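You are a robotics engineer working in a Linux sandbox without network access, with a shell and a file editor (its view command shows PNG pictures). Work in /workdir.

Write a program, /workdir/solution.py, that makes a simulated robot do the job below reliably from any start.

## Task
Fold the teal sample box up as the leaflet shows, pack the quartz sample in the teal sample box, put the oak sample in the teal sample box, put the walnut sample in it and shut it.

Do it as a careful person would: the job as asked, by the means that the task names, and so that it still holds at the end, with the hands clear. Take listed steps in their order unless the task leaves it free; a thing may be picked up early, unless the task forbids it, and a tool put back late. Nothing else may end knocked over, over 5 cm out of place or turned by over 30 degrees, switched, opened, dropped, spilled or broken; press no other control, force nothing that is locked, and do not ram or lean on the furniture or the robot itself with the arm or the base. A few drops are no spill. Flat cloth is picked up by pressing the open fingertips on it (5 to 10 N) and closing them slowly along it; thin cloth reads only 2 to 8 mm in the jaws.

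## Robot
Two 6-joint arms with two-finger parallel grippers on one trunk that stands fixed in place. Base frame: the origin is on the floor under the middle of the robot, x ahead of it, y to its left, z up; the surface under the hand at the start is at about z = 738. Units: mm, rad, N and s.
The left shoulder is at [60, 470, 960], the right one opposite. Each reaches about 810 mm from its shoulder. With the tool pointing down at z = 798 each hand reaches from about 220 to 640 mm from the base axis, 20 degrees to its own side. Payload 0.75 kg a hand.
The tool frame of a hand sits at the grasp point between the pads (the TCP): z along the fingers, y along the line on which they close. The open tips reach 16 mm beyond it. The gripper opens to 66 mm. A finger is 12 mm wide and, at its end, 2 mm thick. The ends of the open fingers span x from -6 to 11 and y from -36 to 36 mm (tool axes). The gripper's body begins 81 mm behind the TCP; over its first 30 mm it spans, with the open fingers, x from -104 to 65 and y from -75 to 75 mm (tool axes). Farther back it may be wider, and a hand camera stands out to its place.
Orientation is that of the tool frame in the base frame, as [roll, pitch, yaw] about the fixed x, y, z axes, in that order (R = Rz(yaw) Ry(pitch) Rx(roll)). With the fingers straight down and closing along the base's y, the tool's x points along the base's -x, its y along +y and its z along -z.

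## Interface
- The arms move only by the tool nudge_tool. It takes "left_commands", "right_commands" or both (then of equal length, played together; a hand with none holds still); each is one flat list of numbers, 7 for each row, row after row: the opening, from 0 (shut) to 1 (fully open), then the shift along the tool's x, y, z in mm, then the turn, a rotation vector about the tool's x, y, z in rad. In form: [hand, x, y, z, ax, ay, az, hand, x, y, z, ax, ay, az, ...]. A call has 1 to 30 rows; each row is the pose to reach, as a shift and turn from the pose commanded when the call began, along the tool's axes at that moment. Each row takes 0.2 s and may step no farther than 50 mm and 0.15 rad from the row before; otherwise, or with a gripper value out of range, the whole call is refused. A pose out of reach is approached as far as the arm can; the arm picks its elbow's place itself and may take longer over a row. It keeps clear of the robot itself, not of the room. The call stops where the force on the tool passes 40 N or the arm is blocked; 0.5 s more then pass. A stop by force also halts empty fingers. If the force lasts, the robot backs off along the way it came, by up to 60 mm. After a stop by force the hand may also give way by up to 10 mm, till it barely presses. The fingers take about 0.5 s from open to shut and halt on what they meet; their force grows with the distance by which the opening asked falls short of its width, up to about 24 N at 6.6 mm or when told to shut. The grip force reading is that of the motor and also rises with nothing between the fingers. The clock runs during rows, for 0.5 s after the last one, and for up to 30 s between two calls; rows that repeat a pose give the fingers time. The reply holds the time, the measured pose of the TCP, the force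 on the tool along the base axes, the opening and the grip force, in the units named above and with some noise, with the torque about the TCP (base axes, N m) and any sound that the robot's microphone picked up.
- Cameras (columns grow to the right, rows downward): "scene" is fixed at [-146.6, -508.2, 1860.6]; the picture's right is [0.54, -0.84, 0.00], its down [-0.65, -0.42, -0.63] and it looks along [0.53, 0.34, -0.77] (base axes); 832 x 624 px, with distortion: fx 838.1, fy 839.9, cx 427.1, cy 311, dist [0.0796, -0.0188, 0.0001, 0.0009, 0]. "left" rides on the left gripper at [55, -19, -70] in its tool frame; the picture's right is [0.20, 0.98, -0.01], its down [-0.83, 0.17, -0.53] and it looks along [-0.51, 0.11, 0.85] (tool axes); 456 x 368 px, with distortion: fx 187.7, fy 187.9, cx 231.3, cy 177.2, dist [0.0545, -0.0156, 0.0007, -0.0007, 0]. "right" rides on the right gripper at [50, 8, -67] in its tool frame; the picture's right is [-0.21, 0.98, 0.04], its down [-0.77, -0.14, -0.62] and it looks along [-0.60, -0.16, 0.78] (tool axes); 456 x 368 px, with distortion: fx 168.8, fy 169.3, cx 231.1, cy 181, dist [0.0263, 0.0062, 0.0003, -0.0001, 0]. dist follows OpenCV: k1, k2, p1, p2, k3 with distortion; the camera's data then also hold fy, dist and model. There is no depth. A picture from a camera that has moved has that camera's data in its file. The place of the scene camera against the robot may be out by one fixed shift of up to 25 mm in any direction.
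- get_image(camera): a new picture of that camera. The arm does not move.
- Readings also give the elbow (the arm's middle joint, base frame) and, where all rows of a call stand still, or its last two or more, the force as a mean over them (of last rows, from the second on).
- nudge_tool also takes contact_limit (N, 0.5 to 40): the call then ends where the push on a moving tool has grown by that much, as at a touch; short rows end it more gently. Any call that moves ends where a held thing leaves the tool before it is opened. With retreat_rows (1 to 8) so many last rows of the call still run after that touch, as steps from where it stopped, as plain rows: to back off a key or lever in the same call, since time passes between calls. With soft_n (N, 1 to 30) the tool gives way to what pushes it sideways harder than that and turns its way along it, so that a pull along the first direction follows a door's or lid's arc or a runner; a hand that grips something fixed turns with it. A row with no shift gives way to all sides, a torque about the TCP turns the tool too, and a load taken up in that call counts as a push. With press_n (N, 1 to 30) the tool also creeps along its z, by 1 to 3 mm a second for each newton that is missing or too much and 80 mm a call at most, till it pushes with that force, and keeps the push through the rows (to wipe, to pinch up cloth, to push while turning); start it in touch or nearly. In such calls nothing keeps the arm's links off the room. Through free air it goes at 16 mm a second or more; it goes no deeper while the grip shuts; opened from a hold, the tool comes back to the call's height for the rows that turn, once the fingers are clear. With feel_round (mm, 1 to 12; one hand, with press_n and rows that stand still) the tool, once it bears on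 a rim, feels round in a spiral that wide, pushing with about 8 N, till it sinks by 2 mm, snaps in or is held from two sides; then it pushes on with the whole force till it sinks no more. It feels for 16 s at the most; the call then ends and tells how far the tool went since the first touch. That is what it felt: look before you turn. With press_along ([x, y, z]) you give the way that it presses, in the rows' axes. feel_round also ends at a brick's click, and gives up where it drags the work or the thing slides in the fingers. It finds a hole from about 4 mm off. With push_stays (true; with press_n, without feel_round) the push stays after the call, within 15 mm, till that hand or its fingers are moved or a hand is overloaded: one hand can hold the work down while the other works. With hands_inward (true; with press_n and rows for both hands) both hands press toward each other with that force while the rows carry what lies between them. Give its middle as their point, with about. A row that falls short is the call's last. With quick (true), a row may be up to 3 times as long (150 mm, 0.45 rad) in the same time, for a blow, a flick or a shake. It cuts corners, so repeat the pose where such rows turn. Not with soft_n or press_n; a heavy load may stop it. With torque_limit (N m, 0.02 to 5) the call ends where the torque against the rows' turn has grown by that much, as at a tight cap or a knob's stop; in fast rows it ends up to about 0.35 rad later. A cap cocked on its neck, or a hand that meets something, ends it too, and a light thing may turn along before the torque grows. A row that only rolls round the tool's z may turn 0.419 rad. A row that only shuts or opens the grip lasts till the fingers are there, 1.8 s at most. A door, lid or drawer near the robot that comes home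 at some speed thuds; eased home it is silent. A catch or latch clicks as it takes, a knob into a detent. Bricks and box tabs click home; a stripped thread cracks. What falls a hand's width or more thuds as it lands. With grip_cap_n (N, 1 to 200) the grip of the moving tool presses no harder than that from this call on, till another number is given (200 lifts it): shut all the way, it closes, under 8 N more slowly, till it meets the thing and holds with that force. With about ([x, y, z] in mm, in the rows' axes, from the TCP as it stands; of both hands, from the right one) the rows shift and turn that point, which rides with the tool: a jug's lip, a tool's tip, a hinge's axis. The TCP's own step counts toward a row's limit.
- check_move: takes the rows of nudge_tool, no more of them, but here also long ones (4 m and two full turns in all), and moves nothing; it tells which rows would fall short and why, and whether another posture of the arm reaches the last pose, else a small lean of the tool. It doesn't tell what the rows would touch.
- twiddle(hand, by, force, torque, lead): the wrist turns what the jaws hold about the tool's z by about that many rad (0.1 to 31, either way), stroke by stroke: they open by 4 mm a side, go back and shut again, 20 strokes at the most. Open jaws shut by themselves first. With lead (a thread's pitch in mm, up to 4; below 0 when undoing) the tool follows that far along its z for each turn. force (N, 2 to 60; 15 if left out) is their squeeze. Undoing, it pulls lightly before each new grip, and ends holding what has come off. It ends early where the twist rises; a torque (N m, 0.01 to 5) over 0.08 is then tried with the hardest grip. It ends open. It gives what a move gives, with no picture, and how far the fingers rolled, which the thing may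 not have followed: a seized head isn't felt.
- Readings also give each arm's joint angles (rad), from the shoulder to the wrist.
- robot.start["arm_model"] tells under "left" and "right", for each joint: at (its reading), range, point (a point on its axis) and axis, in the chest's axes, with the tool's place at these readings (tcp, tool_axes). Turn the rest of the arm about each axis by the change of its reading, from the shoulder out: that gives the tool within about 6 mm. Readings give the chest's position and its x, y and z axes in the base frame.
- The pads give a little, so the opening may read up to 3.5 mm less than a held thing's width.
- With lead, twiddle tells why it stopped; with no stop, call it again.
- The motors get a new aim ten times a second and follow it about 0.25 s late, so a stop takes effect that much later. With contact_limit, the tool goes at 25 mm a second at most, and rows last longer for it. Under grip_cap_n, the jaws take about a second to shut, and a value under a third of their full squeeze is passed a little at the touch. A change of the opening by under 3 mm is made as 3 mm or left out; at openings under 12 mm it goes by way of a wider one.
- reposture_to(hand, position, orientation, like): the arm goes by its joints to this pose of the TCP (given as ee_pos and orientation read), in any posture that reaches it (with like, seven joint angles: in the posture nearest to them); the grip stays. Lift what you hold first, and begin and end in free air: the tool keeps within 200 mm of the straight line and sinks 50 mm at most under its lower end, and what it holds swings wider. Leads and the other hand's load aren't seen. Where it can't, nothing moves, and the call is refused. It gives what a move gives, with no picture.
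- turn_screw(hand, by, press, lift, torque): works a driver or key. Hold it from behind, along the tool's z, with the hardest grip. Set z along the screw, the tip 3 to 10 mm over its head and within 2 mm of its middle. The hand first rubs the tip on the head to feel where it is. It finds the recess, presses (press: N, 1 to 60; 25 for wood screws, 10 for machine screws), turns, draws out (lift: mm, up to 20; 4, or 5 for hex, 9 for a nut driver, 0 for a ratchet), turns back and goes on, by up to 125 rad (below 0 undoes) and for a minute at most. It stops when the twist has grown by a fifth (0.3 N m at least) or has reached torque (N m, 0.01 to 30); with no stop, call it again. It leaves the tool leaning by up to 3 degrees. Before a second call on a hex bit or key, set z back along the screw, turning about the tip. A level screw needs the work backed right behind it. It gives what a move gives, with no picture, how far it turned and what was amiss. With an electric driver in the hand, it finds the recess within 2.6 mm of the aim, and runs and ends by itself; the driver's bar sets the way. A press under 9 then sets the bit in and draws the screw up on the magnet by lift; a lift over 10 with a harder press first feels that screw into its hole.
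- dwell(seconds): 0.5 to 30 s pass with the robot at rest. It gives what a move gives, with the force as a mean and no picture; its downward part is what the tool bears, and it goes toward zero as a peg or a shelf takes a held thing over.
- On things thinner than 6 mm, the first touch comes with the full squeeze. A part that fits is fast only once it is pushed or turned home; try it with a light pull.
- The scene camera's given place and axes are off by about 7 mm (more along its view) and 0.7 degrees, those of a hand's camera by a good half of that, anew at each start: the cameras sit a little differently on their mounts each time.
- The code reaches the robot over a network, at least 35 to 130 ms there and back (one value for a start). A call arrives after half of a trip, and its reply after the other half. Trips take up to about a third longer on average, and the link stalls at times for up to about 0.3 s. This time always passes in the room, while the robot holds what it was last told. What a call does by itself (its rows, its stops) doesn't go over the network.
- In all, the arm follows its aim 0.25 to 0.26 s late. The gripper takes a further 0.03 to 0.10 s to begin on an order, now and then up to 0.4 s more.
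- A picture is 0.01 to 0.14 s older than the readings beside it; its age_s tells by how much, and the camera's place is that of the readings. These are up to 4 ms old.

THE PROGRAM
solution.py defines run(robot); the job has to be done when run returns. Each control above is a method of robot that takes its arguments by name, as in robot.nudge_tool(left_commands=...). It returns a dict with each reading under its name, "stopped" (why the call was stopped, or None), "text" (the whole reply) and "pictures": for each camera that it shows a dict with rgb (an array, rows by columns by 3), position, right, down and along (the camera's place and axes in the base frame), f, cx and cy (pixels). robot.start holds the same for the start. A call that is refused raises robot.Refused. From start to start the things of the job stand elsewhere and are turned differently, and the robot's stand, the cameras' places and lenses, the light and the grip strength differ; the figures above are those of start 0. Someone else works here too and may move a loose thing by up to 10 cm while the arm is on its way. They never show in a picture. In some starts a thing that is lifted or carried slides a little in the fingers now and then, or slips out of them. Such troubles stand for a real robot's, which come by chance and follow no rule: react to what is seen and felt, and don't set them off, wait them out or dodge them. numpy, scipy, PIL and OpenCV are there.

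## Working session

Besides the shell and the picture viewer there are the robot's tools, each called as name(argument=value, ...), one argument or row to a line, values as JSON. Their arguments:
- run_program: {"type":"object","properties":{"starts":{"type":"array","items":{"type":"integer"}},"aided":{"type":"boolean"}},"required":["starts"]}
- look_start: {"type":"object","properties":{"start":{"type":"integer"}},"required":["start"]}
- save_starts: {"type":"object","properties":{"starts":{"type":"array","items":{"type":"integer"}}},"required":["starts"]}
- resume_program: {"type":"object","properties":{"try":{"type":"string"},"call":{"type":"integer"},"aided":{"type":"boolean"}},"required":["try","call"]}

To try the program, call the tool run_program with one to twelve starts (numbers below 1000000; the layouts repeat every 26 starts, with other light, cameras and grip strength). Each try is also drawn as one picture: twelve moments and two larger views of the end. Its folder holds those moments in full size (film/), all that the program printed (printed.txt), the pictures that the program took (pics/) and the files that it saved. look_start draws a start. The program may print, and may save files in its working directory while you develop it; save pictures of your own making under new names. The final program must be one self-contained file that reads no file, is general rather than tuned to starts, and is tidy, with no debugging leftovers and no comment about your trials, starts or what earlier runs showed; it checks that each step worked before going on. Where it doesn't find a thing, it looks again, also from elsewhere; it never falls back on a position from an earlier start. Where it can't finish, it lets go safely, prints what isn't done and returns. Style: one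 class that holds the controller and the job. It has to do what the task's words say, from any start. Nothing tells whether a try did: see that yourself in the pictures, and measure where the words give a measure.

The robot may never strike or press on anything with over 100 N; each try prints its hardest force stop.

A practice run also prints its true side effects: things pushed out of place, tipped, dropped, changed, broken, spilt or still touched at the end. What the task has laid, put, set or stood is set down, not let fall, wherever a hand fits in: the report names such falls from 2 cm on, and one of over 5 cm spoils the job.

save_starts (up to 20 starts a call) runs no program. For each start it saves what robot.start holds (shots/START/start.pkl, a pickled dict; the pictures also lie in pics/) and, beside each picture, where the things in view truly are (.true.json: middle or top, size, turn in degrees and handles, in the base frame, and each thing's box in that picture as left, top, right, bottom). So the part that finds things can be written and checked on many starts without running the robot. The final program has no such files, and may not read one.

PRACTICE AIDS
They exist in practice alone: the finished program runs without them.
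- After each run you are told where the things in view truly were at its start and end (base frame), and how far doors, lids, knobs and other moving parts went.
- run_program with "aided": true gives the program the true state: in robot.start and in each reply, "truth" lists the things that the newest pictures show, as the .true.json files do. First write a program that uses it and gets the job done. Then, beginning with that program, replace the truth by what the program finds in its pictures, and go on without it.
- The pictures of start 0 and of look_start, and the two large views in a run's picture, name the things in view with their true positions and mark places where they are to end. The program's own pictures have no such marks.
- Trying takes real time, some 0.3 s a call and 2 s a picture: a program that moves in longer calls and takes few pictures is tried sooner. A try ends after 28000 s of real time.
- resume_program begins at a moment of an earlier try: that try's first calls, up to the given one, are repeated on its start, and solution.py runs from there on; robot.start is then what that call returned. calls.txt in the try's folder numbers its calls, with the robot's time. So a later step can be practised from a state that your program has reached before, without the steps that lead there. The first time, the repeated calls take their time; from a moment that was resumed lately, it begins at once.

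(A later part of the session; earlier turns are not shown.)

```bash
cd /workdir && sed -n 1,420p box.py
```

```text
"""Fold a mailer box from its flat blank, pack three samples in it and shut it.

Lengths are in mm and forces in N. Joint angles are in rad, fold and hand angles in degrees.
The box frame lies in the middle of the box's base: x away from the robot, y toward the lid, z up.

The flat blank serves as the pattern on which the cameras and the arms' joint offsets are calibrated.
Folded card springs back by about half, so each panel is folded well over, measured in the pictures
and folded again until it stays where it belongs.
"""
import contextlib
import functools
import itertools
import re

import cv2
import numpy as np
from numpy.linalg import norm
from scipy.ndimage import map_coordinates
from scipy.spatial.transform import Rotation

AHEAD, LEFT, UP = np.eye(3)
LEVEL = AHEAD + LEFT

# The arms.
HANDS = ('left', 'right')
CAMERAS = (*HANDS, 'scene')
OTHER = {'left': 'right', 'right': 'left'}
SIDE = {'left': -1.0, 'right': 1.0}
SHOULDER = {'left': np.array([60., 470., 960.]), 'right': np.array([60., -470., 960.])}
UPPER_ARM, FOREARM, WRIST_TO_TCP = np.array([59.55, 0., 300.]), 300., 199.7
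JOINT_MIN = np.array([-3.054, -1.815, .035, -3.054, -1.832, -3.054])
JOINT_MAX = np.array([3.054, 1.2217, 3.106, 3.054, 2.199, 3.054])
PLAN_MIN = JOINT_MIN + [.05, .05, .5, .1, .05, .06]
PLAN_MAX = JOINT_MAX - [.05, .06, .05, .1, .05, .06]
STIFFNESS = np.array([70., 300., 310., 88., 150., 10.])  # N m per rad
FRICTION = np.array([2.4, 2.3, 7., 2., 3.2, 2.5]) * 1e-3  # rad by which a joint trails its command
LOAD_FRICTION = np.array([0, 1.64, 0, 0, 1, 0]) * 1e-3  # the same, per N m of weight
SAG = np.array([0, 2.4, 2.2, 8.5, 4.3, 0]) * 1e-3  # rad per N m of weight
FINGERTIP = np.array([4., 0., 16.])
FINGER_CORNERS = np.array([[8.7, 32.6, 16.], [8.7, -32.6, 16.]])
BODY_BALLS = [[0, y, -102, 29] for y in (-54, -20, 20, 54)] + [[-77, 0, -115, 40], [0, 0, -150, 38], [0, 0, -200, 40]]
FINGER_BALLS = [[12, 13, -60, 16], [-12, 13, -60, 16], [0, 10, -35, 16], [1, 7, -15, 11], [2, 3, 3, 6]]
PLATFORM_FRONT, PLATFORM_TOP = 185., 833.
OPEN = 66.


def mirrored(half):
    return half + [(-x, y) for x, y in half[::-1]]


def blank_panels():
    """Each panel's parent, a point on its crease, its direction from the crease and its outline."""
    panels = {
        'base': (None, 0 * LEFT, 0 * LEFT, mirrored([(91.5, -96.5), (91.5, 96.6)])),
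        'front wall': ('base', -96.5 * LEFT, -LEFT, mirrored([(92.5, -147.5), (92.5, -96.5)])),
        'wall top': ('front wall', -147.5 * LEFT, -LEFT, mirrored([(89, -154.5), (89, -147.5)])),
        'inner wall': ('wall top', -154.5 * LEFT, -LEFT, mirrored(
            [(33, -204.5), (34, -207.4), (66, -207.4), (67, -204.5), (85.6, -204.5), (88.5, -154.5)])),
        'back wall': ('base', 96.6 * LEFT, LEFT, mirrored([(90.5, 96.6), (90.5, 147.7)])),
        'lid': ('back wall', 147.7 * LEFT, LEFT, mirrored([(87, 147.7), (87, 330.7)])),
        'flap': ('lid', 330.7 * LEFT, LEFT, mirrored([(80.9, 330.7), (69.1, 373)]))}
    for side, k in (('near ', -1), ('far ', 1)):
        for name, parent, crease, out, outline in (
                ('side', 'base', 91.5, k * AHEAD, [(91.5, -93), (142.5, -93), (142.5, 93), (91.5, 93)]),
                ('front ear', side + 'side', 93, -LEFT,
                 [(94.3, -153.2), (131, -153), (140.4, -133.7), (140.6, -93), (94.3, -93)]),
                ('back ear', side + 'side', 93, LEFT,
                 [(94.3, 93), (140.6, 93), (140, 132.5), (130.5, 151.3), (94.3, 151.6)]),
                ('wing', 'lid', 87, k * AHEAD,
                 [(87, 154), (99.8, 158.2), (111.2, 169.8), (120.1, 184), (128, 200), (128, 306.8), (87, 323)])):
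            panels[side + name] = parent, crease * out, out, [(k * x, y) for x, y in outline][::k]
    return panels


# The box.
PANELS = blank_panels()
EARS = [name for name in PANELS if name.endswith(' ear')]
FRONT, BACK = ('front wall', 'wall top'), ('back wall', 'lid')
CREASE_MOMENT = 230.  # N mm at which a long crease yields
TRAY_PLACE, LID_PLACE = (419., 0.), (415., -105.)  # where both hands reach the tray, and the lid
# To fold a panel that lies flat: the hand, its place along the crease, the fingers' direction at first and
# at last, the spot that the other hand pins, and the push against the panel's edge.
FLAT_FOLDS = {
    'near side': ('right', 5, (.22, .25, -.95), (0, .25, -1), (45, 18), 14),
    'far side': ('right', -60, (-.23, .62, -.75), (0, .6, -.8), (-55, -48), 14),
    'front wall': ('right', 0, (.15, .25, -.95), (0, .3, -.95), (0, 50), 9),
    'far wing': ('left', 212, (-.24, -.4, -.9), (0, -.35, -.95), (-45, 195), 15),
    'near wing': ('right', 212, (.22, .35, -.92), (0, .35, -.95), (40, 222), 12),
    'flap': ('left', 0, (.3, -.24, -.92), (.2, 0, -1), (0, 170), 14)}

# The samples, in their order, each with its place and turn in the box.
SLOTS = {'quartz': (0, 38, 0), 'oak': (35, -34, 90), 'walnut': (-35, -34, 90)}
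TINTS = {'quartz': (.45, .46, .48), 'oak': (.76, .66, .52), 'walnut': (.41, .32, .27)}  # against the label
SAMPLE_CORNERS = np.array([[x, y, 0] for x in (-40, 40) for y in (-24, 24)])
SAMPLE_TOP = 18.5
LABEL = np.array([12.3, -10.8, 0])

# The map of the table.
AREA, CELL = ((150, 820), (-850, 500)), 5.
GRID = np.stack(np.meshgrid(*[np.arange(*span, CELL) for span in AREA], indexing='ij'), -1)


def unit(v):
    return np.asarray(v, float) / norm(v)


def rot_x(a):
    c, s = np.cos(a), np.sin(a)
    return np.array([[1, 0, 0], [0, c, -s], [0, s, c]])


def rot_y(a):
    c, s = np.cos(a), np.sin(a)
    return np.array([[c, 0, s], [0, 1, 0], [-s, 0, c]])


def rot_z(a):
    c, s = np.cos(a), np.sin(a)
    return np.array([[c, -s, 0], [s, c, 0], [0, 0, 1]])


def rotvec(R):
    return Rotation.from_matrix(R).as_rotvec()


def rotmat(v):
    return Rotation.from_rotvec(v).as_matrix()


def pose(R, p):
    T = np.eye(4)
    T[:3, :3], T[:3, 3] = R, p
    return T


def shifted(p):
    return pose(np.eye(3), p)


def lift(T, z):
    return shifted(z * UP) @ T


def inv(T):
    return pose(T[:3, :3].T, -T[:3, :3].T @ T[:3, 3])


def apply(T, points):
    return np.asarray(points, float) @ T[:3, :3].T + T[:3, 3]


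def blend(A, B, u):
    return pose(A[:3, :3] @ rotmat(u * rotvec(A[:3, :3].T @ B[:3, :3])), A[:3, 3] + u * (B[:3, 3] - A[:3, 3]))


def strides(A, B, mm, rad):
    """How many steps of this size lie between two poses."""
    return max(norm(B[:3, 3] - A[:3, 3]) / mm, norm(rotvec(A[:3, :3].T @ B[:3, :3])) / rad)


def turned(a, b, degrees):
    """The direction a, turned toward b."""
    return np.cos(np.radians(degrees)) * a + np.sin(np.radians(degrees)) * b


def tilted(azimuth, tilt, closing):
    """Fingers that close along the azimuth 'closing' and are then tilted from straight down toward 'azimuth'."""
    return rotmat(np.radians(tilt) * turned(-LEFT, AHEAD, azimuth)) @ rot_z(np.radians(closing - 90)) @ rot_y(np.pi)


def facing(along, edge):
    """Fingers that point one way, with their inner faces along the direction 'edge'."""
    z = unit(along)
    y = unit(np.cross(z, edge))
    return np.c_[np.cross(y, z), y, z]


def chain(hand, q):
    """The tool's pose, and a point on each joint's axis and these axes."""
    side, shoulder = SIDE[hand], SHOULDER[hand]
    R0 = rot_z(side * q[0])
    R1 = R0 @ rot_y(q[1])
    R2 = R1 @ rot_y(q[2])
    R3 = R2 @ rot_z(side * q[3])
    R4 = R3 @ rot_y(q[4])
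    R5 = R4 @ rot_z(side * q[5])
    elbow = shoulder + R1 @ UPPER_ARM
    wrist = elbow + FOREARM * R2[:, 2]
    points = np.array([shoulder, shoulder, elbow, wrist, wrist, wrist])
    axes = np.array([side * UP, R0[:, 1], R0[:, 1], side * R2[:, 2], R3[:, 1], side * R4[:, 2]])
    return pose(R5, wrist + WRIST_TO_TCP * R5[:, 2]), points, axes


def forward(hand, q):
    return chain(hand, q)[0]


def jacobian(hand, q, point=(0, 0, 0)):
    T, points, axes = chain(hand, q)
    return np.vstack([np.cross(axes, apply(T, point) - points).T, axes.T])


def postures(hand, T):
    """The joint angles for a tool pose, with the wrist bent either way."""
    side, upper, knee = SIDE[hand], norm(UPPER_ARM), np.arctan2(UPPER_ARM[0], UPPER_ARM[2])
    wrist = T[:3, 3] - WRIST_TO_TCP * T[:3, 2] - SHOULDER[hand]
    yaw = np.arctan2(wrist[1], wrist[0])
    bend = np.arccos(np.clip((wrist @ wrist - upper ** 2 - FOREARM ** 2) / (2 * upper * FOREARM), -1, 1))
    pitch = np.arctan2(norm(wrist[:2]), wrist[2]) - np.arctan2(FOREARM * np.sin(bend), upper + FOREARM * np.cos(bend))
    M = (rot_z(yaw) @ rot_y(pitch + bend)).T @ T[:3, :3]
    return [np.array([side * yaw, pitch - knee, bend + knee, side * np.arctan2(k * M[1, 2], k * M[0, 2]),
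                      k * np.arccos(np.clip(M[2, 2], -1, 1)), side * np.arctan2(k * M[2, 1], -k * M[2, 0])])
            for k in (1, -1)]


def gravity(hand, q):
    """The torque of the arm's weight at each joint (N m)."""
    T, P, axes = chain(hand, q)
    links = ((1, .79, P[1] + .7 * (P[2] - P[1])), (2, .74, P[2] + .62 * (P[3] - P[2])),
             (5, .85, apply(T, [-4, 0, -105])))
    return sum(mass * 9.81e-3 * (np.cross(centre - P, -UP) * axes).sum(1) * (np.arange(6) <= joint)
               for joint, mass, centre in links)


def within_reach(hand, T):
    """A pose in free air, drawn toward the shoulder as far as the arm's length asks."""
    wrist = T[:3, 3] - 215 * T[:3, 2] - SHOULDER[hand]
    return shifted(-wrist * max(0, 1 - 560 / norm(wrist))) @ T


def camera_pose(picture):
    u, _, v = np.linalg.svd(np.array([picture['right'], picture['down'], picture['along']], float).T)
    return pose(u @ v, picture['position'])


def lens(view):
    return np.array([[view['f'], 0, view['cx']], [0, view['fy'], view['cy']], [0, 0, 1]]), np.array(view['dist'], float)


def project(view, points):
    """The pixels of points given in the camera's axes."""
    x, y = (points[..., i] / np.maximum(points[..., 2], 1e-3) for i in (0, 1))
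    k1, k2, p1, p2, k3 = view['dist']
    r2, a, b = np.minimum(x * x + y * y, 3.5), np.clip(x, -2, 2), np.clip(y, -2, 2)
    radial = 1 + r2 * (k1 + r2 * (k2 + r2 * k3))
    return np.stack([view['cx'] + view['f'] * (x * radial + 2 * p1 * a * b + p2 * (r2 + 2 * a * a)),
                     view['cy'] + view['fy'] * (y * radial + 2 * p2 * a * b + p1 * (r2 + 2 * b * b))], -1)


def tealness(rgb):
    return (rgb[..., 1] + .4 * rgb[..., 2] - 1.4 * rgb[..., 0]) / (rgb.sum(-1) + 30)


def blur(image, sigma):
    return cv2.GaussianBlur(np.float32(image), (0, 0), sigma)


def grow(image, size):
    return cv2.dilate(np.float32(image), np.ones((size, size)))


def morph(image, kind, size):
    return cv2.morphologyEx(image, kind, np.ones((size, size)))


def descend(residuals, x, spread, scales):
    """Robust least squares with a prior on x; one step for each scale, beyond which a residual counts little."""
    for scale in scales:
        r = residuals(x)
        J = np.array([residuals(x + .2 * e) - residuals(x - .2 * e) for e in np.eye(len(x))]).T / .4
        weight = 1 / (1 + (r / scale) ** 2) ** 2 / (4 * scale ** 2)
        x = x - np.linalg.solve(J.T @ (J * weight[:, None]) + np.diag(1 / spread ** 2),
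                                J.T @ (weight * r) + x / spread ** 2)
    return x


def panel_poses(fold):
    """Each panel's move from its place in the flat blank. The two creases of the wall top bend alike."""
    poses = {'base': np.eye(4)}
    for name, (parent, crease, out, _) in list(PANELS.items())[1:]:
        a = np.radians(fold['wall top' if name == 'inner wall' else name])
        R = rot_y(-a * out[0]) if out[0] else rot_x(a * out[1])
        poses[name] = poses[parent] @ pose(R, crease - R @ crease)
    return np.array(list(poses.values()))


def on_lid(wall, lid, r, outside=2):
    """The point at r from the lid's crease, for these folds of the back wall and the lid."""
    return (PANELS['back wall'][1] + 51 * turned(LEFT, UP, wall) + r * turned(LEFT, UP, wall + lid)
            + outside * turned(LEFT, UP, wall + lid - 90))


def on_front(wall, roll, r, outside=0):
    """The point at r from the inner wall's crease, for these folds of the front wall and the wall top."""
    return PANELS['front wall'][1] + sum(length * turned(-LEFT, UP, wall + a) for length, a in (
        (51, 0), (7, roll), (r, 2 * roll), (outside, 2 * roll - 90)))


def border(a, b):
    """Points along the four sides of a rectangle with the half sizes a and b."""
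    u = np.linspace(-.85, .85, 14)[:, None]
    return np.array([k * a * AHEAD + u * b * LEFT for k in (1, -1)] + [u * a * AHEAD + k * b * LEFT for k in (1, -1)])


def cell(points):
    index = np.round((np.asarray(points)[..., :2] - GRID[0, 0]) / CELL)
    return np.int32(np.clip(index, 0, np.array(GRID.shape[:2]) - 1))


def hull_cells(points):
    cells = np.zeros(GRID.shape[:2], np.uint8)
    return cv2.fillConvexPoly(cells, cv2.convexHull(cell(points)[:, ::-1].copy()), 1) > 0


def depth(cells):
    """How far each cell lies inside an area."""
    return CELL * cv2.distanceTransform(np.uint8(cells), cv2.DIST_L2, 0)


class BoxPacker:
    """The controller of both arms, and the job. A step that goes wrong raises RuntimeError."""

    def __init__(self, robot):
        self.robot, self.last = robot, robot.start
        self.mount = {}
        for hand in HANDS:
            R = Rotation.from_euler('xyz', self.last[hand + '_orientation']).as_matrix()
            self.mount[hand] = inv(pose(R, self.last[hand + '_ee_pos'])) @ camera_pose(self.last['pictures'][hand])
        # Per camera: its shift, its turn (mrad) and the bias of its edges (px); for a hand also the offsets of
        # the joints (mrad) and the shift of the shoulder.
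        self.cal = {'scene': np.zeros(7), 'left': np.zeros(16), 'right': np.zeros(16)}
        self.want = {hand: self.joints(hand) for hand in HANDS}  # where the joints are meant to be
        self.cmd = {hand: self.resting_command(hand) for hand in HANDS}  # the poses last commanded
        self.lean = {hand: np.zeros(6) for hand in HANDS}  # which way each joint's friction is loaded
        self.jaw = {hand: min(OPEN, self.width(hand)) for hand in HANDS}
        self.finger_y = dict.fromkeys(HANDS, 0.)  # where across the jaws the working fingertip is
        self.force = {hand: np.zeros(3) for hand in HANDS}  # what that fingertip is to exert
        self.pushing = dict(self.force)  # how far the commands have got toward that
        self.rows, self.carrying, self.clicks = [], False, 0
        self.box = shifted(740 * UP)
        self.fold = dict.fromkeys(PANELS, 0.)
        self.samples = {}
        self.table = np.zeros(GRID.shape[:2], bool)
        self.inset = 0  # how much farther from the robot the table's edge makes it work
        self.outline = self.outline_distances()
        self.mesh = self.panel_mesh()

    # ------------------------------------------------------------------ the arms

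    def joints(self, hand):
        """The measured joint angles, refined by the finer reading of the tool's position."""
        q = np.delete(self.last[hand + '_joint angles'], 2)
        J = jacobian(hand, q)[:3]
        miss = self.last[hand + '_ee_pos'] - forward(hand, q)[:3, 3]
        return q + J.T @ np.linalg.solve(J @ J.T + 1e4 * np.eye(3), miss)

    def width(self, hand):
        return self.last[hand + '_gripper_width']

    def resting_command(self, hand):
        q = self.joints(hand)
        return forward(hand, q - .76 * SAG * gravity(hand, q))

    def arm(self, hand, q):
        """The chain as it truly stands for these joint readings."""
        offsets, shift = self.cal[hand][7:13] * 1e-3, self.cal[hand][13:]
        T, points, axes = chain(hand, q + offsets)
        return shifted(shift) @ T, points + shift, axes

    def tip(self, hand):
        return self.arm(hand, self.joints(hand))[0] @ shifted(FINGERTIP)

    def goal(self, hand):
        return self.arm(hand, self.want[hand])[0] @ shifted(FINGERTIP)

    def lag(self, hand):
        """How far the working fingertip is short of its goal, along the box's axes."""
        point = self.finger_y[hand] * LEFT
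        return (apply(self.goal(hand), point) - apply(self.tip(hand), point)) @ self.box[:3, :3]

    def leverage(self, hand, q):
        return jacobian(hand, q + self.cal[hand][7:13] * 1e-3, FINGERTIP + self.finger_y[hand] * LEFT)[:3]

    def balls(self, hand, q):
        """Spheres that wrap the hand and forearm: their centres and radii, and the last joint that moves each."""
        T, P, _ = self.arm(hand, q)
        fingers = [[x, k * (self.jaw[hand] / 2 + y), z, r] for k in (1, -1) for x, y, z, r in FINGER_BALLS]
        balls = np.array([*BODY_BALLS, [*self.mount[hand][:3, 3] - 8 * UP, 17], *fingers])
        centres = np.vstack([apply(T, balls[:, :3]), [P[3] + u * (P[2] - P[3]) for u in (.15, .3, .5)]])
        return centres, np.r_[balls[:, 3], [34] * 3], np.r_[[5] * len(balls), [2] * 3]

    def gaps(self, centres, radii, other):
        """Clearances from the robot's platform, the table and the other arm, and the ways in which they grow."""
        away = np.maximum(centres - [PLATFORM_FRONT, 0, PLATFORM_TOP], 1e-3) * (AHEAD + UP)
        yield norm(away, axis=1) - radii - 10, away / norm(away, axis=1, keepdims=True)
        yield np.where(radii > 16, centres[:, 2] - radii - self.box[2, 3] - 8, 99), np.tile(UP, (len(radii), 1))
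        if other is not None:
            gap = norm(centres[:, None] - other[0], axis=2) - radii[:, None] - other[1] - 10
            away = centres - other[0][gap.argmin(1)]
            yield gap.min(1), away / norm(away, axis=1, keepdims=True)

    def solve(self, hand, T, near, other, stay):
        """Joints for a tip pose, with the orientation giving way to limits and obstacles; also both misses."""
        q, work = near.copy(), self.finger_y[hand] * LEFT
        for step in range(40):
            F, points, axes = self.arm(hand, q)
            tip, over = apply(F, FINGERTIP + work), np.clip(q, PLAN_MIN, PLAN_MAX) - q
            miss, twist = apply(T, work) - tip, rotvec(T[:3, :3] @ F[:3, :3].T)
            J = [3 * np.cross(axes, tip - points).T, 25 * axes.T, stay * np.eye(6), np.diag(600. * (over != 0))]
            errors, overlap = [3 * miss, 25 * twist, stay * (near - q), 600 * over], 0
            centres, radii, joint = self.balls(hand, q)
            for gap, way in self.gaps(centres, radii, other):
                for i in np.flatnonzero(gap < 0):
                    J.append(1.5 * np.cross(axes, centres[i] - points) @ way[i] * (np.arange(6) <= joint[i]))
                    errors.append([-1.5 * gap[i]])
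                    overlap = max(overlap, -gap[i])
            J = np.vstack(J)
            change = np.linalg.solve(J.T @ J + (20 + 2 * step ** 2) * np.eye(6), J.T @ np.concatenate(errors))
            q = q + change * .25 / max(abs(change).max(), .25)
            if abs(change).max() < 2e-4:
```

```bash
cd /workdir && sed -n 420,830p box.py
```

```text
            if abs(change).max() < 2e-4:
                break
        return q, max(norm(miss), overlap / 3, 100 * abs(over).max()), norm(twist)

    def best_posture(self, hand, T, other):
        offsets = self.cal[hand][7:13] * 1e-3
        options = [self.solve(hand, T, np.clip(q - offsets, PLAN_MIN, PLAN_MAX), other, .3)
                   for q in postures(hand, T @ shifted(-FINGERTIP))]
        q, miss, _ = min(options, key=lambda o: o[1] + 3 * o[2] + .15 * abs(o[0][3]) + .03 * abs(o[0][5]))
        if miss > 2:
            raise RuntimeError(f'the {hand} hand cannot reach {T[:3, 3].round()}')
        return q

    def command(self, hand):
        """The pose to ask for, so that the soft joints come where they are meant to be and push as they should."""
        q = self.want[hand]
        weight = gravity(hand, q)
        push = self.leverage(hand, q).T @ self.pushing[hand] * 1e-3 / STIFFNESS
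        lead = (FRICTION + LOAD_FRICTION * abs(weight)) * self.lean[hand]
        return forward(hand, np.clip(q + lead - SAG * weight + push, JOINT_MIN, JOINT_MAX))

    def play(self, tracks, jaws=None, rate=5, gentle=False, later=False):
        """Run rows of joint angles while the forces change by at most 'rate' a row; 'later' joins the next call."""
        count = len(next(iter(tracks.values())))
        for k in range(count):
            for hand, track in tracks.items():
                step, change = track[k] - self.want[hand], self.force[hand] - self.pushing[hand]
                swap = np.clip(step / .0003, -.17, .17) if gentle else step / .0015
                self.lean[hand] = np.clip(self.lean[hand] + swap, -1, 1)
                self.pushing[hand] = self.pushing[hand] + change / min(count - k, norm(change) // rate + 1)
                self.want[hand] = track[k]
            self.jaw.update({hand: widths[k] for hand, widths in (jaws or {}).items()})
            self.rows.append({hand: (self.command(hand), self.jaw[hand]) for hand in tracks})
        if not later:
            self.send()

    def call(self, control, **arguments):
        try:
            reply = getattr(self.robot, control)(**arguments)
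        except self.robot.Refused as refusal:
            raise RuntimeError(f'{control} was refused: {refusal}') from refusal
        self.clicks += sum(line.count('click') for line in reply['text'].split('\n') if 'heard' in line)
        return reply

    def send(self):
        """Send the waiting rows, cut into steps and calls that the robot takes."""
        rows, self.rows, slips = self.rows, [], 0
        while rows:
            fine = [{hand: (self.cmd[hand], 0) for hand in rows[0]}]
            for new in rows:
                old = fine[-1]
                n = 1 + int(max(strides(old[hand][0], new[hand][0], 48, .14) for hand in new))
                fine += [{hand: (blend(old[hand][0], T, (i + 1) / n), jaw) for hand, (T, jaw) in new.items()}
                         for i in range(n)]
            commands = {hand + '_commands': [] for hand in fine[0]}
            for row in fine[1:31]:
                for hand, (T, jaw) in row.items():
                    D = inv(self.cmd[hand]) @ T
                    commands[hand + '_commands'] += np.r_[np.clip(jaw / OPEN, 0, 1), D[:3, 3], rotvec(D[:3, :3])].tolist()
            self.last = self.call('nudge_tool', **commands)
            text, stop = self.last['text'], self.last['stopped']
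            cut = re.search(r'stopped in row (\d+)', text) or re.search(r'arm can: row (\d+)', text)
            done = int(cut.group(1)) if cut else len(fine[1:31])
            self.cmd.update({hand: T for hand, (T, _) in fine[done].items()})
            rows = fine[done + 1:]
            if stop:
                self.cmd = {hand: self.resting_command(hand) for hand in HANDS}
            if stop and 'left the tool' in stop and not self.carrying and slips < 5:
                # Card that slides out from between the fingers is no mishap.
                both = {hand: (self.command(hand), self.jaw[hand]) for hand in HANDS}
                rows, slips = [{**both, **row} for row in rows or fine[-1:]], slips + 1
            elif stop or cut:
                for hand in HANDS if stop else fine[0]:
                    self.want[hand] = self.joints(hand)
                raise RuntimeError(stop or 'a pose was out of reach')

    def resync(self):
        """In free air, make the robot's commanded poses exactly those that are on record here."""
        for hand, T in self.cmd.items():
            try:
                self.last = self.call('reposture_to', hand=hand, position=T[:3, 3].tolist(),
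                                      orientation=Rotation.from_matrix(T[:3, :3]).as_euler('xyz').tolist(),
                                      like=np.insert(self.want[hand], 2, 0).tolist())
            except RuntimeError as trouble:
                print(trouble)

    def path(self, speed=60, hold=0, jaw=None, rate=5, gentle=False, later=False, **poses):
        """Take the hands that are named along straight lines through tip poses, and rest for 'hold' rows."""
        poses = {hand: [self.goal(hand), *(P if isinstance(P, list) else [P])] for hand, P in poses.items()}
        tracks = {hand: [self.want[hand]] for hand in HANDS}
        for k in range(1, len(next(iter(poses.values())))):
            n = 1 + int(max(strides(P[k - 1], P[k], .2 * speed, np.clip(.0015 * speed, .04, .125))
                            for P in poses.values()))
            for i, (hand, P) in itertools.product(range(n), poses.items()):
                other = self.balls(OTHER[hand], tracks[OTHER[hand]][-1])
                q, miss, _ = self.solve(hand, blend(P[k - 1], P[k], (i + 1) / n), tracks[hand][-1], other, 8)
                if miss > 2:
                    raise RuntimeError(f'the {hand} hand cannot reach {P[k][:3, 3].round()}')
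                tracks[hand].append(q)
        parts = np.int32(np.max([abs(np.diff(tracks[hand], axis=0)).max(1) for hand in poses], 0) // .2 + 1)
        tracks = {hand: [a + (b - a) * (i + 1) / n for a, b, n in zip(Q, Q[1:], parts) for i in range(n)] + Q[-1:] * hold
                  for hand, Q in tracks.items() if hand in poses}
        jaws = {hand: np.r_[np.linspace(self.jaw[hand], width, parts.sum() + 1)[1:], [width] * hold]
                for hand, width in (jaw or {}).items()}
        self.play(tracks, jaws, rate, gentle, later)

    def move(self, hand, *poses, **options):
        self.path(**options, **{hand: list(poses)})

    def work(self, hand, *poses, **options):
        """Move one hand while the other stays and takes up its force."""
        self.path(**options, **{hand: list(poses), OTHER[hand]: [self.goal(OTHER[hand])] * len(poses)})

    def rise(self, height, *hands):
        self.path(speed=120, **{hand: lift(self.goal(hand), height) for hand in hands})

    def swing(self, **poses):
        """Go through free air by the joints."""
        ends, longest = {}, 0
        for hand, T in poses.items():
            other = OTHER[hand]
            settled = other in ends or other not in poses
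            ends[hand] = self.best_posture(hand, T, self.balls(other, ends.get(other, self.want[other])) if settled else None)
            way = [forward(hand, q) for q in np.linspace(self.want[hand], ends[hand], 9)]
            longest = max(longest, *(strides(A, B, 36, .125) for A, B in zip(way, way[1:])))
        eased = .5 - .5 * np.cos(np.linspace(0, np.pi, int(4 * np.pi * longest) + 3)[1:, None])
        self.play({hand: self.want[hand] + eased * (q - self.want[hand]) for hand, q in ends.items()})

    def grip(self, hand, width, rows=1):
        self.jaw[hand] = width
        self.play({hand: [self.want[hand]] * rows})

    def exert(self, hand, force, rows):
        self.force[hand] = force
        self.play({hand: [self.want[hand]] * rows})

    def push(self, hand, force):
        """Set a hand's force along the box's axes; a hand that pins the box leans against it."""
        other = OTHER[hand]
        self.force[hand] = self.box[:3, :3] @ force
        if self.force[other][2]:
            self.force[other] = -.55 * self.force[hand] * LEVEL + self.force[other] * UP

    def bear(self, hand, way, most):
        """Push harder along a way (box frame), by what the fingertip's lag asks."""
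        along = self.box[:3, :3] @ way
        give = ((along @ self.leverage(hand, self.want[hand])) ** 2 / STIFFNESS).sum() * 1e-3
        for _ in range(3):
            self.exert(hand, along * np.clip(norm(self.force[hand]) + self.lag(hand) @ way / give, 0, most), 2)

    def pin(self, hand, T, force):
        self.move(hand, lift(T, 12), speed=120)
        self.move(hand, lift(T, 1))
        self.exert(hand, -force * UP, 4)

    def unpin(self, hand):
        self.exert(hand, 0 * UP, 4)
        self.move(hand, *[lift(self.goal(hand), z) for z in (3, 7, 12, 110)], speed=150)

    def let_go(self):
        """Stop pushing, open the jaws a little and draw both hands clear, as far as that goes."""
        self.rows, self.carrying = [], False
        for hand in HANDS:
            self.force[hand], self.finger_y[hand] = 0 * UP, 0.
            self.jaw[hand] = np.clip(self.width(hand) + 12, 25, OPEN)
        with contextlib.suppress(RuntimeError):
            self.play({hand: [self.want[hand]] * 3 for hand in HANDS}, rate=99)
        for hand in HANDS:
            T = self.goal(hand)
            rise = max(5, self.box[2, 3] + (300 if self.fold['back wall'] > 8 else 140) - T[2, 3])
            back = -min(rise, 60) * T[:3, 2] * LEVEL
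            for aside in (back, 0 * back):
                with contextlib.suppress(RuntimeError):
                    self.move(hand, lift(T, 2), lift(T, 4), *[shifted(aside) @ lift(T, z) for z in (min(rise, 60), rise)])
                    break

    def at(self, point, R, across=0):
        """The hand pose that puts the spot this far across the jaws at a point of the box frame."""
        return self.box @ pose(R, point - across * R[:, 1])

    def reaching(self, hand, point, closing):
        """The fingertips at a point, tilted away from the shoulder no more than the reach asks."""
        x, y, _ = point - SHOULDER[hand]
        tilt = np.arcsin(np.clip((np.hypot(x, y) - 555) / 215, 0, .8))
        return pose(tilted(np.degrees(np.arctan2(y, x)), np.degrees(tilt), closing), point)

    def one_finger(self, point, R, side):
        """The lowest corner of the open finger on this side at a point of the box frame."""
        return self.at(point + 4.5 * abs(R[2, 0]) * UP, R, FINGER_CORNERS[0, 1] * np.sign(R[:, 1] @ side))

    def pinning(self, hand, x, y):
        return self.at([x, y, 4], facing([-.2 * np.sign(x - 20), .45 * SIDE[hand], -1], SIDE[hand] * LEFT))

    def astride(self, point, lean, width=0):
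        """Fingers that close along the box's length: one tip at the point, the other 'width' toward the lid."""
        return self.at(point + width / 2 * turned(LEFT, UP, lean), facing(turned(-UP, LEFT, lean), -AHEAD))

    # ------------------------------------------------------------------ pictures and calibration

    def look(self, *cameras):
        return [self.view(camera, self.call('get_image', camera=camera)['pictures'][camera]) for camera in cameras]

    def view(self, camera, picture):
        view = dict(picture, camera=camera)
        if camera in HANDS:
            q = np.delete(self.last[camera + '_joint angles'], 2)
            T, F = camera_pose(picture) @ inv(self.mount[camera]), forward(camera, q)
            J = jacobian(camera, q) * np.repeat([1, 200], 3)[:, None]
            miss = np.r_[T[:3, 3] - F[:3, 3], 200 * rotvec(T[:3, :3] @ F[:3, :3].T)]
            view['q'] = q + np.linalg.solve(J.T @ J + 400 * np.eye(6), J.T @ miss)
        return view

    def eye(self, view, cal=None):
        """The true pose of the camera that took a view."""
        camera = view['camera']
        cal = self.cal[camera] if cal is None else cal
        seat = pose(rotmat(cal[3:6] * 1e-3), cal[:3])
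        if camera in HANDS:
            return shifted(cal[13:]) @ forward(camera, view['q'] + cal[7:13] * 1e-3) @ self.mount[camera] @ seat
        return camera_pose(view) @ seat

    def from_above(self, view, image, area, step, height):
        """An image of a view, laid out on a level plane: rows along x, columns along y."""
        x, y = np.meshgrid(*[np.arange(*span, step) for span in area], indexing='ij')
        points = apply(inv(self.eye(view)), np.stack([x, y, np.full_like(x, height)], -1))
        pixels = np.float32(project(view, points))
        pixels[points[..., 2] < 10] = -9
        return cv2.remap(image, pixels[..., 0], pixels[..., 1], cv2.INTER_CUBIC)

    @staticmethod
    def outline_distances():
        """A map, in mm steps, of the signed distance to the flat blank's outline."""
        card = np.zeros((3600, 2400), np.uint8)
        for *_, outline in PANELS.values():
            cv2.fillPoly(card, [np.int32(np.round(np.add(outline, [300, 370]) * 4))], 1)
        for slot in (232, 333):
            card[1114:1132, 4 * slot:4 * (slot + 35)] = 0
        outside, inside = (cv2.distanceTransform(mask, cv2.DIST_L2, 0) for mask in (1 - card, card))
        return (outside - inside)[::4, ::4] / 4 + .12

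    def off_blank(self, x, y):
        return map_coordinates(self.outline, [y + 370, x + 300], order=1, mode='nearest', output=float)

    @staticmethod
    def traced(view):
        """A view with its teal and its wood marked, and with the rays along which the two meet."""
        rgb = blur(view['rgb'], .6)
        tint = tealness(blur(rgb, .8))
        teal, wood = tint > .15, (tint < -.02) & (rgb[..., 0] > 60)
        beside, rim = wood & (grow(teal, 15) > 0), np.zeros((0, 3))
        if beside.sum() > 50:
            ground, card = unit(np.median(rgb[beside], 0)), np.median(rgb[teal], 0)
            share = rgb @ (card - ground * (card @ ground))
            share = share / np.maximum(grow(cv2.blur(share, (3, 3)), 7), 1) - .5
            between, pixels = (grow(teal, 5) > 0) & (grow(wood, 7) > 0), []
            for dy, dx in ((0, 1), (1, 0)):
                beyond = np.roll(share, (-dy, -dx), (0, 1))
                y, x = np.add(np.nonzero((between & (share * beyond < 0))[2:-2, 2:-2]), 2)
                u = share[y, x] / (share[y, x] - beyond[y, x])
                pixels.append(np.c_[x + dx * u, y + dy * u])
            pixels = np.vstack(pixels)[::3, None].copy()
            if len(pixels) > 13:
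                rays = cv2.undistortPointsIter(pixels, *lens(view), None, None, (3, 30, 1e-9))[:, 0]
                rim = np.c_[rays, np.ones(len(rays))]
        return dict(view, teal=teal, wood=wood, rim=rim)

    def misfit(self, view, eye):
        """How far (px) the rim in a view lies from the flat blank's outline, for a camera pose in the box frame."""
        rays = view['rim'] @ eye[:3, :3].T
        far = (1.5 - eye[2, 3]) / np.minimum(rays[:, 2], -.05)
        return self.off_blank(*(eye[:2, 3] + far[:, None] * rays[:, :2]).T) / (far / view['f'] + .5)

    def finger_pixels(self, views):
        """Where the outer corners of the open fingertips show in the pictures of one hand."""
        grey, found = blur(np.mean([view['rgb'][..., 1] for view in views], 0), .5), []
        for k, corner in zip((1, -1), FINGER_CORNERS):
            marks = corner + [[0, 0, 0], [-8, 0, 0], [4, 6 * k, -16]]
            pixel, end, back = project(views[0], apply(inv(self.mount[views[0]['camera']]), marks))
            out = unit(unit(pixel - back) + unit(pixel - end))
            across = np.array([-out[1], out[0]])
            for size in (30, 14, 8):
                u, v = np.meshgrid(*[np.linspace(-size, size, 121)] * 2, indexing='ij')
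                grid = np.float32(pixel + u[..., None] * out + v[..., None] * across)
                patch = cv2.remap(grey, grid[..., 0], grid[..., 1], cv2.INTER_LINEAR)
                dark = patch < (np.percentile(patch[:20], 15) + np.median(patch[90:, 30:91])) / 2
                parts = cv2.connectedComponents(np.uint8(dark))[1]
                finger = parts == np.bincount(parts[:20].ravel(), minlength=2)[1:].argmax() + 1
                if finger.any():
                    a, b = (u + v / 2)[finger].max(), (u - v / 2)[finger].max()
                    pixel = pixel + out * (a + b) / 2 + across * (a - b)
            found.append(pixel)
        return np.array(found)

    def calibrate(self, views, scales):
        """Fit the blank's pose, the cameras' seats and the joints' offsets; tells which share of the rim fits."""
        own = {camera: [view for view in views if view['camera'] == camera] for camera in CAMERAS}
        fingers = {hand: self.finger_pixels(own[hand]) for hand in HANDS}
        part = {'scene': slice(4, 11), 'left': slice(11, 27), 'right': slice(27, 43)}
        start = self.box

        def blank(x):
            return start @ pose(rot_z(x[3] * 1e-3), x[:3])

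        @functools.lru_cache(maxsize=None)
        def errors(camera, place, cal):
            cal, to_blank = np.array(cal), inv(blank(place))
            found = [self.misfit(view, to_blank @ self.eye(view, cal)) - cal[6] for view in own[camera]]
            if camera in HANDS:
                seat = self.mount[camera] @ pose(rotmat(cal[3:6] * 1e-3), cal[:3])
                off = project(own[camera][0], apply(inv(seat), FINGER_CORNERS)) - fingers[camera]
                found.append(np.tile(.1 * off.ravel(), 1000))
            return np.concatenate(found)

        seat_spread = [4] * 3 + [6] * 3 + [.3]
        arm_spread = [30] * 3 + [60] * 3 + [4] * 3
        spread = np.array([1e3] * 4 + [20] * 3 + [10] * 3 + [.3] + (seat_spread + arm_spread) * 2)
        x = descend(lambda x: np.concatenate([errors(c, tuple(x[:4]), tuple(x[part[c]])) for c in CAMERAS]),
                    np.concatenate([np.zeros(4), *(self.cal[camera] for camera in part)]), spread, scales)
        self.box, self.cal = blank(x), {camera: x[part[camera]] for camera in CAMERAS}
        return np.mean(np.concatenate([abs(self.misfit(view, inv(self.box) @ self.eye(view))) < 1.5 for view in views]))

    def match_blank(self, views):
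        """The flat blank's rough pose, by matching its shape on a map of the table, and how well it matches."""
        plan = sum(self.from_above(view, np.float32(view['teal']) - .7 * np.float32(view['wood']),
                                   ((-200, 1100), (-900, 1000)), 8., self.box[2, 3]) for view in views)
        x, y = np.meshgrid(*[np.arange(-400, 401, 8.)] * 2, indexing='ij')
        found = []
        for a in np.radians(np.arange(-180, 180, 4)):
            shape = np.float32(self.off_blank(np.cos(a) * x + np.sin(a) * y, np.cos(a) * y - np.sin(a) * x) < 0)
            _, score, _, (column, row) = cv2.minMaxLoc(cv2.matchTemplate(plan, shape, cv2.TM_CCORR))
            found.append((score / shape.sum(), a, 200 + 8 * row, -500 + 8 * column))
        score, a, x, y = max(found)
        return pose(rot_z(a), [x, y, self.box[2, 3]]), score

    def find_blank(self):
        """Find the flat blank from high above the table; gives the views."""
        self.jaw = dict.fromkeys(HANDS, OPEN)
        for x, y, z in ((270, 200, 1080), (300, 380, 1100), (400, 200, 1100)):
            self.swing(**{hand: pose(tilted(0, 0, 90 + 20 * SIDE[hand]), [x, -y * SIDE[hand], z]) for hand in HANDS})
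            self.resync()
            views = [self.traced(view) for view in self.look(*CAMERAS)]
            rough, score = self.match_blank(views)
            if score > .9:
                break
        else:
            raise RuntimeError('the flat box is not to be seen')

        def blank(x):
            return rough @ pose(rot_z(x[2] * 1e-3), x * LEVEL)

        self.box = blank(descend(lambda x: np.concatenate([self.misfit(v, inv(blank(x)) @ self.eye(v)) for v in views]),
                                 np.zeros(3), np.full(3, 1e3), (20, 14, 10, 7, 5, 3, 2, 1.5, 1.5)))
        return views

    def survey(self, views, stands):
        """Look at the flat blank from more stands (azimuth, tilt, closing line, distance) and calibrate on it."""
        views, middle = list(views), apply(self.box, 75 * LEFT)[1]
        for azimuth, tilt, closing, distance in stands:
            poses = {}
            for hand, side in SIDE.items():
                R = tilted(side * azimuth, tilt, 90 + side * (closing - 90))
                aim = apply(self.box, (75 - 185 * side) * LEFT)
                x, y, z = aim - R @ apply(self.mount[hand], distance * unit([0, -.3, 1]))
                place = np.clip(x, 280, 500), middle - side * max(side * (middle - y), 150), max(z, aim[2] + 110)
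                poses[hand] = within_reach(hand, pose(R, place))
            with contextlib.suppress(RuntimeError):
                self.swing(**poses)
                views += [self.traced(view) for view in self.look(*HANDS)]
        fitting = self.calibrate(views, (8, 6, 4, 3, 2, 2, 1.5, 1.5, 1.5))
        self.see_samples(views)
        self.map_table(views[:3])
        return fitting > .7

    # ------------------------------------------------------------------ the box's place and folds

    def panel_mesh(self):
        """Convex hulls of the panels, and short pieces of their cut edges, for drawing the box."""
        hulls, cuts = [], []
        for index, (*_, outline) in enumerate(PANELS.values()):
            hull = cv2.convexHull(np.float32(outline))[:, 0].astype(float)
            hulls.append(hull[np.minimum(np.arange(8), len(hull) - 1)])
            for start, end in zip(hull, np.roll(hull, -1, 0)):
                out = unit([end[1] - start[1], start[0] - end[0], 0])
                points = np.linspace(start, end, int(norm(end - start) / 14) + 2)
                free = self.off_blank(*((points[:-1] + points[1:]) / 2 + 3 * out[:2]).T) > 1
                cuts += [(index, [[*a, -1.5], [*a, 1.5], [*b, 1.5], [*b, -1.5]], out)
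                         for a, b in zip(points[:-1][free], points[1:][free])]
        hulls = np.array(hulls)
        normals = (np.roll(hulls, -1, 1) - hulls)[..., ::-1] * [1, -1]
        solid = np.concatenate([np.dstack([hulls, np.full(hulls.shape[:2], z)]) for z in (-1.5, 1.5)], 1)
        owner, quad, out = map(np.array, zip(*cuts))
        return dict(hull=solid, normal=normals, limit=(normals * hulls).sum(2), owner=owner, quad=quad, out=out)

    @staticmethod
    def subpixels(K, points):
        points = points @ K.T
        return np.int32(16 * points[..., :2] / np.maximum(points[..., 2:], 15))

    def evidence(self, view, scale):
        """A view without distortion as a map: 1 teal, -1 not teal, 0 hidden by the dark robot or a sample."""
        rgb = blur(view['rgb'], .5)
        tint, bright = tealness(rgb), rgb.max(2)
        teal = tint > .15
        around = (tint < .06) & (grow(teal, 25) > 0)
        if min(teal.sum(), around.sum()) < 200:
            return None
        lit = bright > .62 * np.percentile(bright[around], 70)
        high, low = np.median(tint[teal]), np.median(tint[around & lit])
        votes = np.float32(np.clip(1.4 * (2 * tint - high - low) / (high - low), -1, 1))
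        votes[(votes < 0) & (grow(lit & (votes < 0), 3) == 0)] = 0
        K, distortion = lens(view)
```

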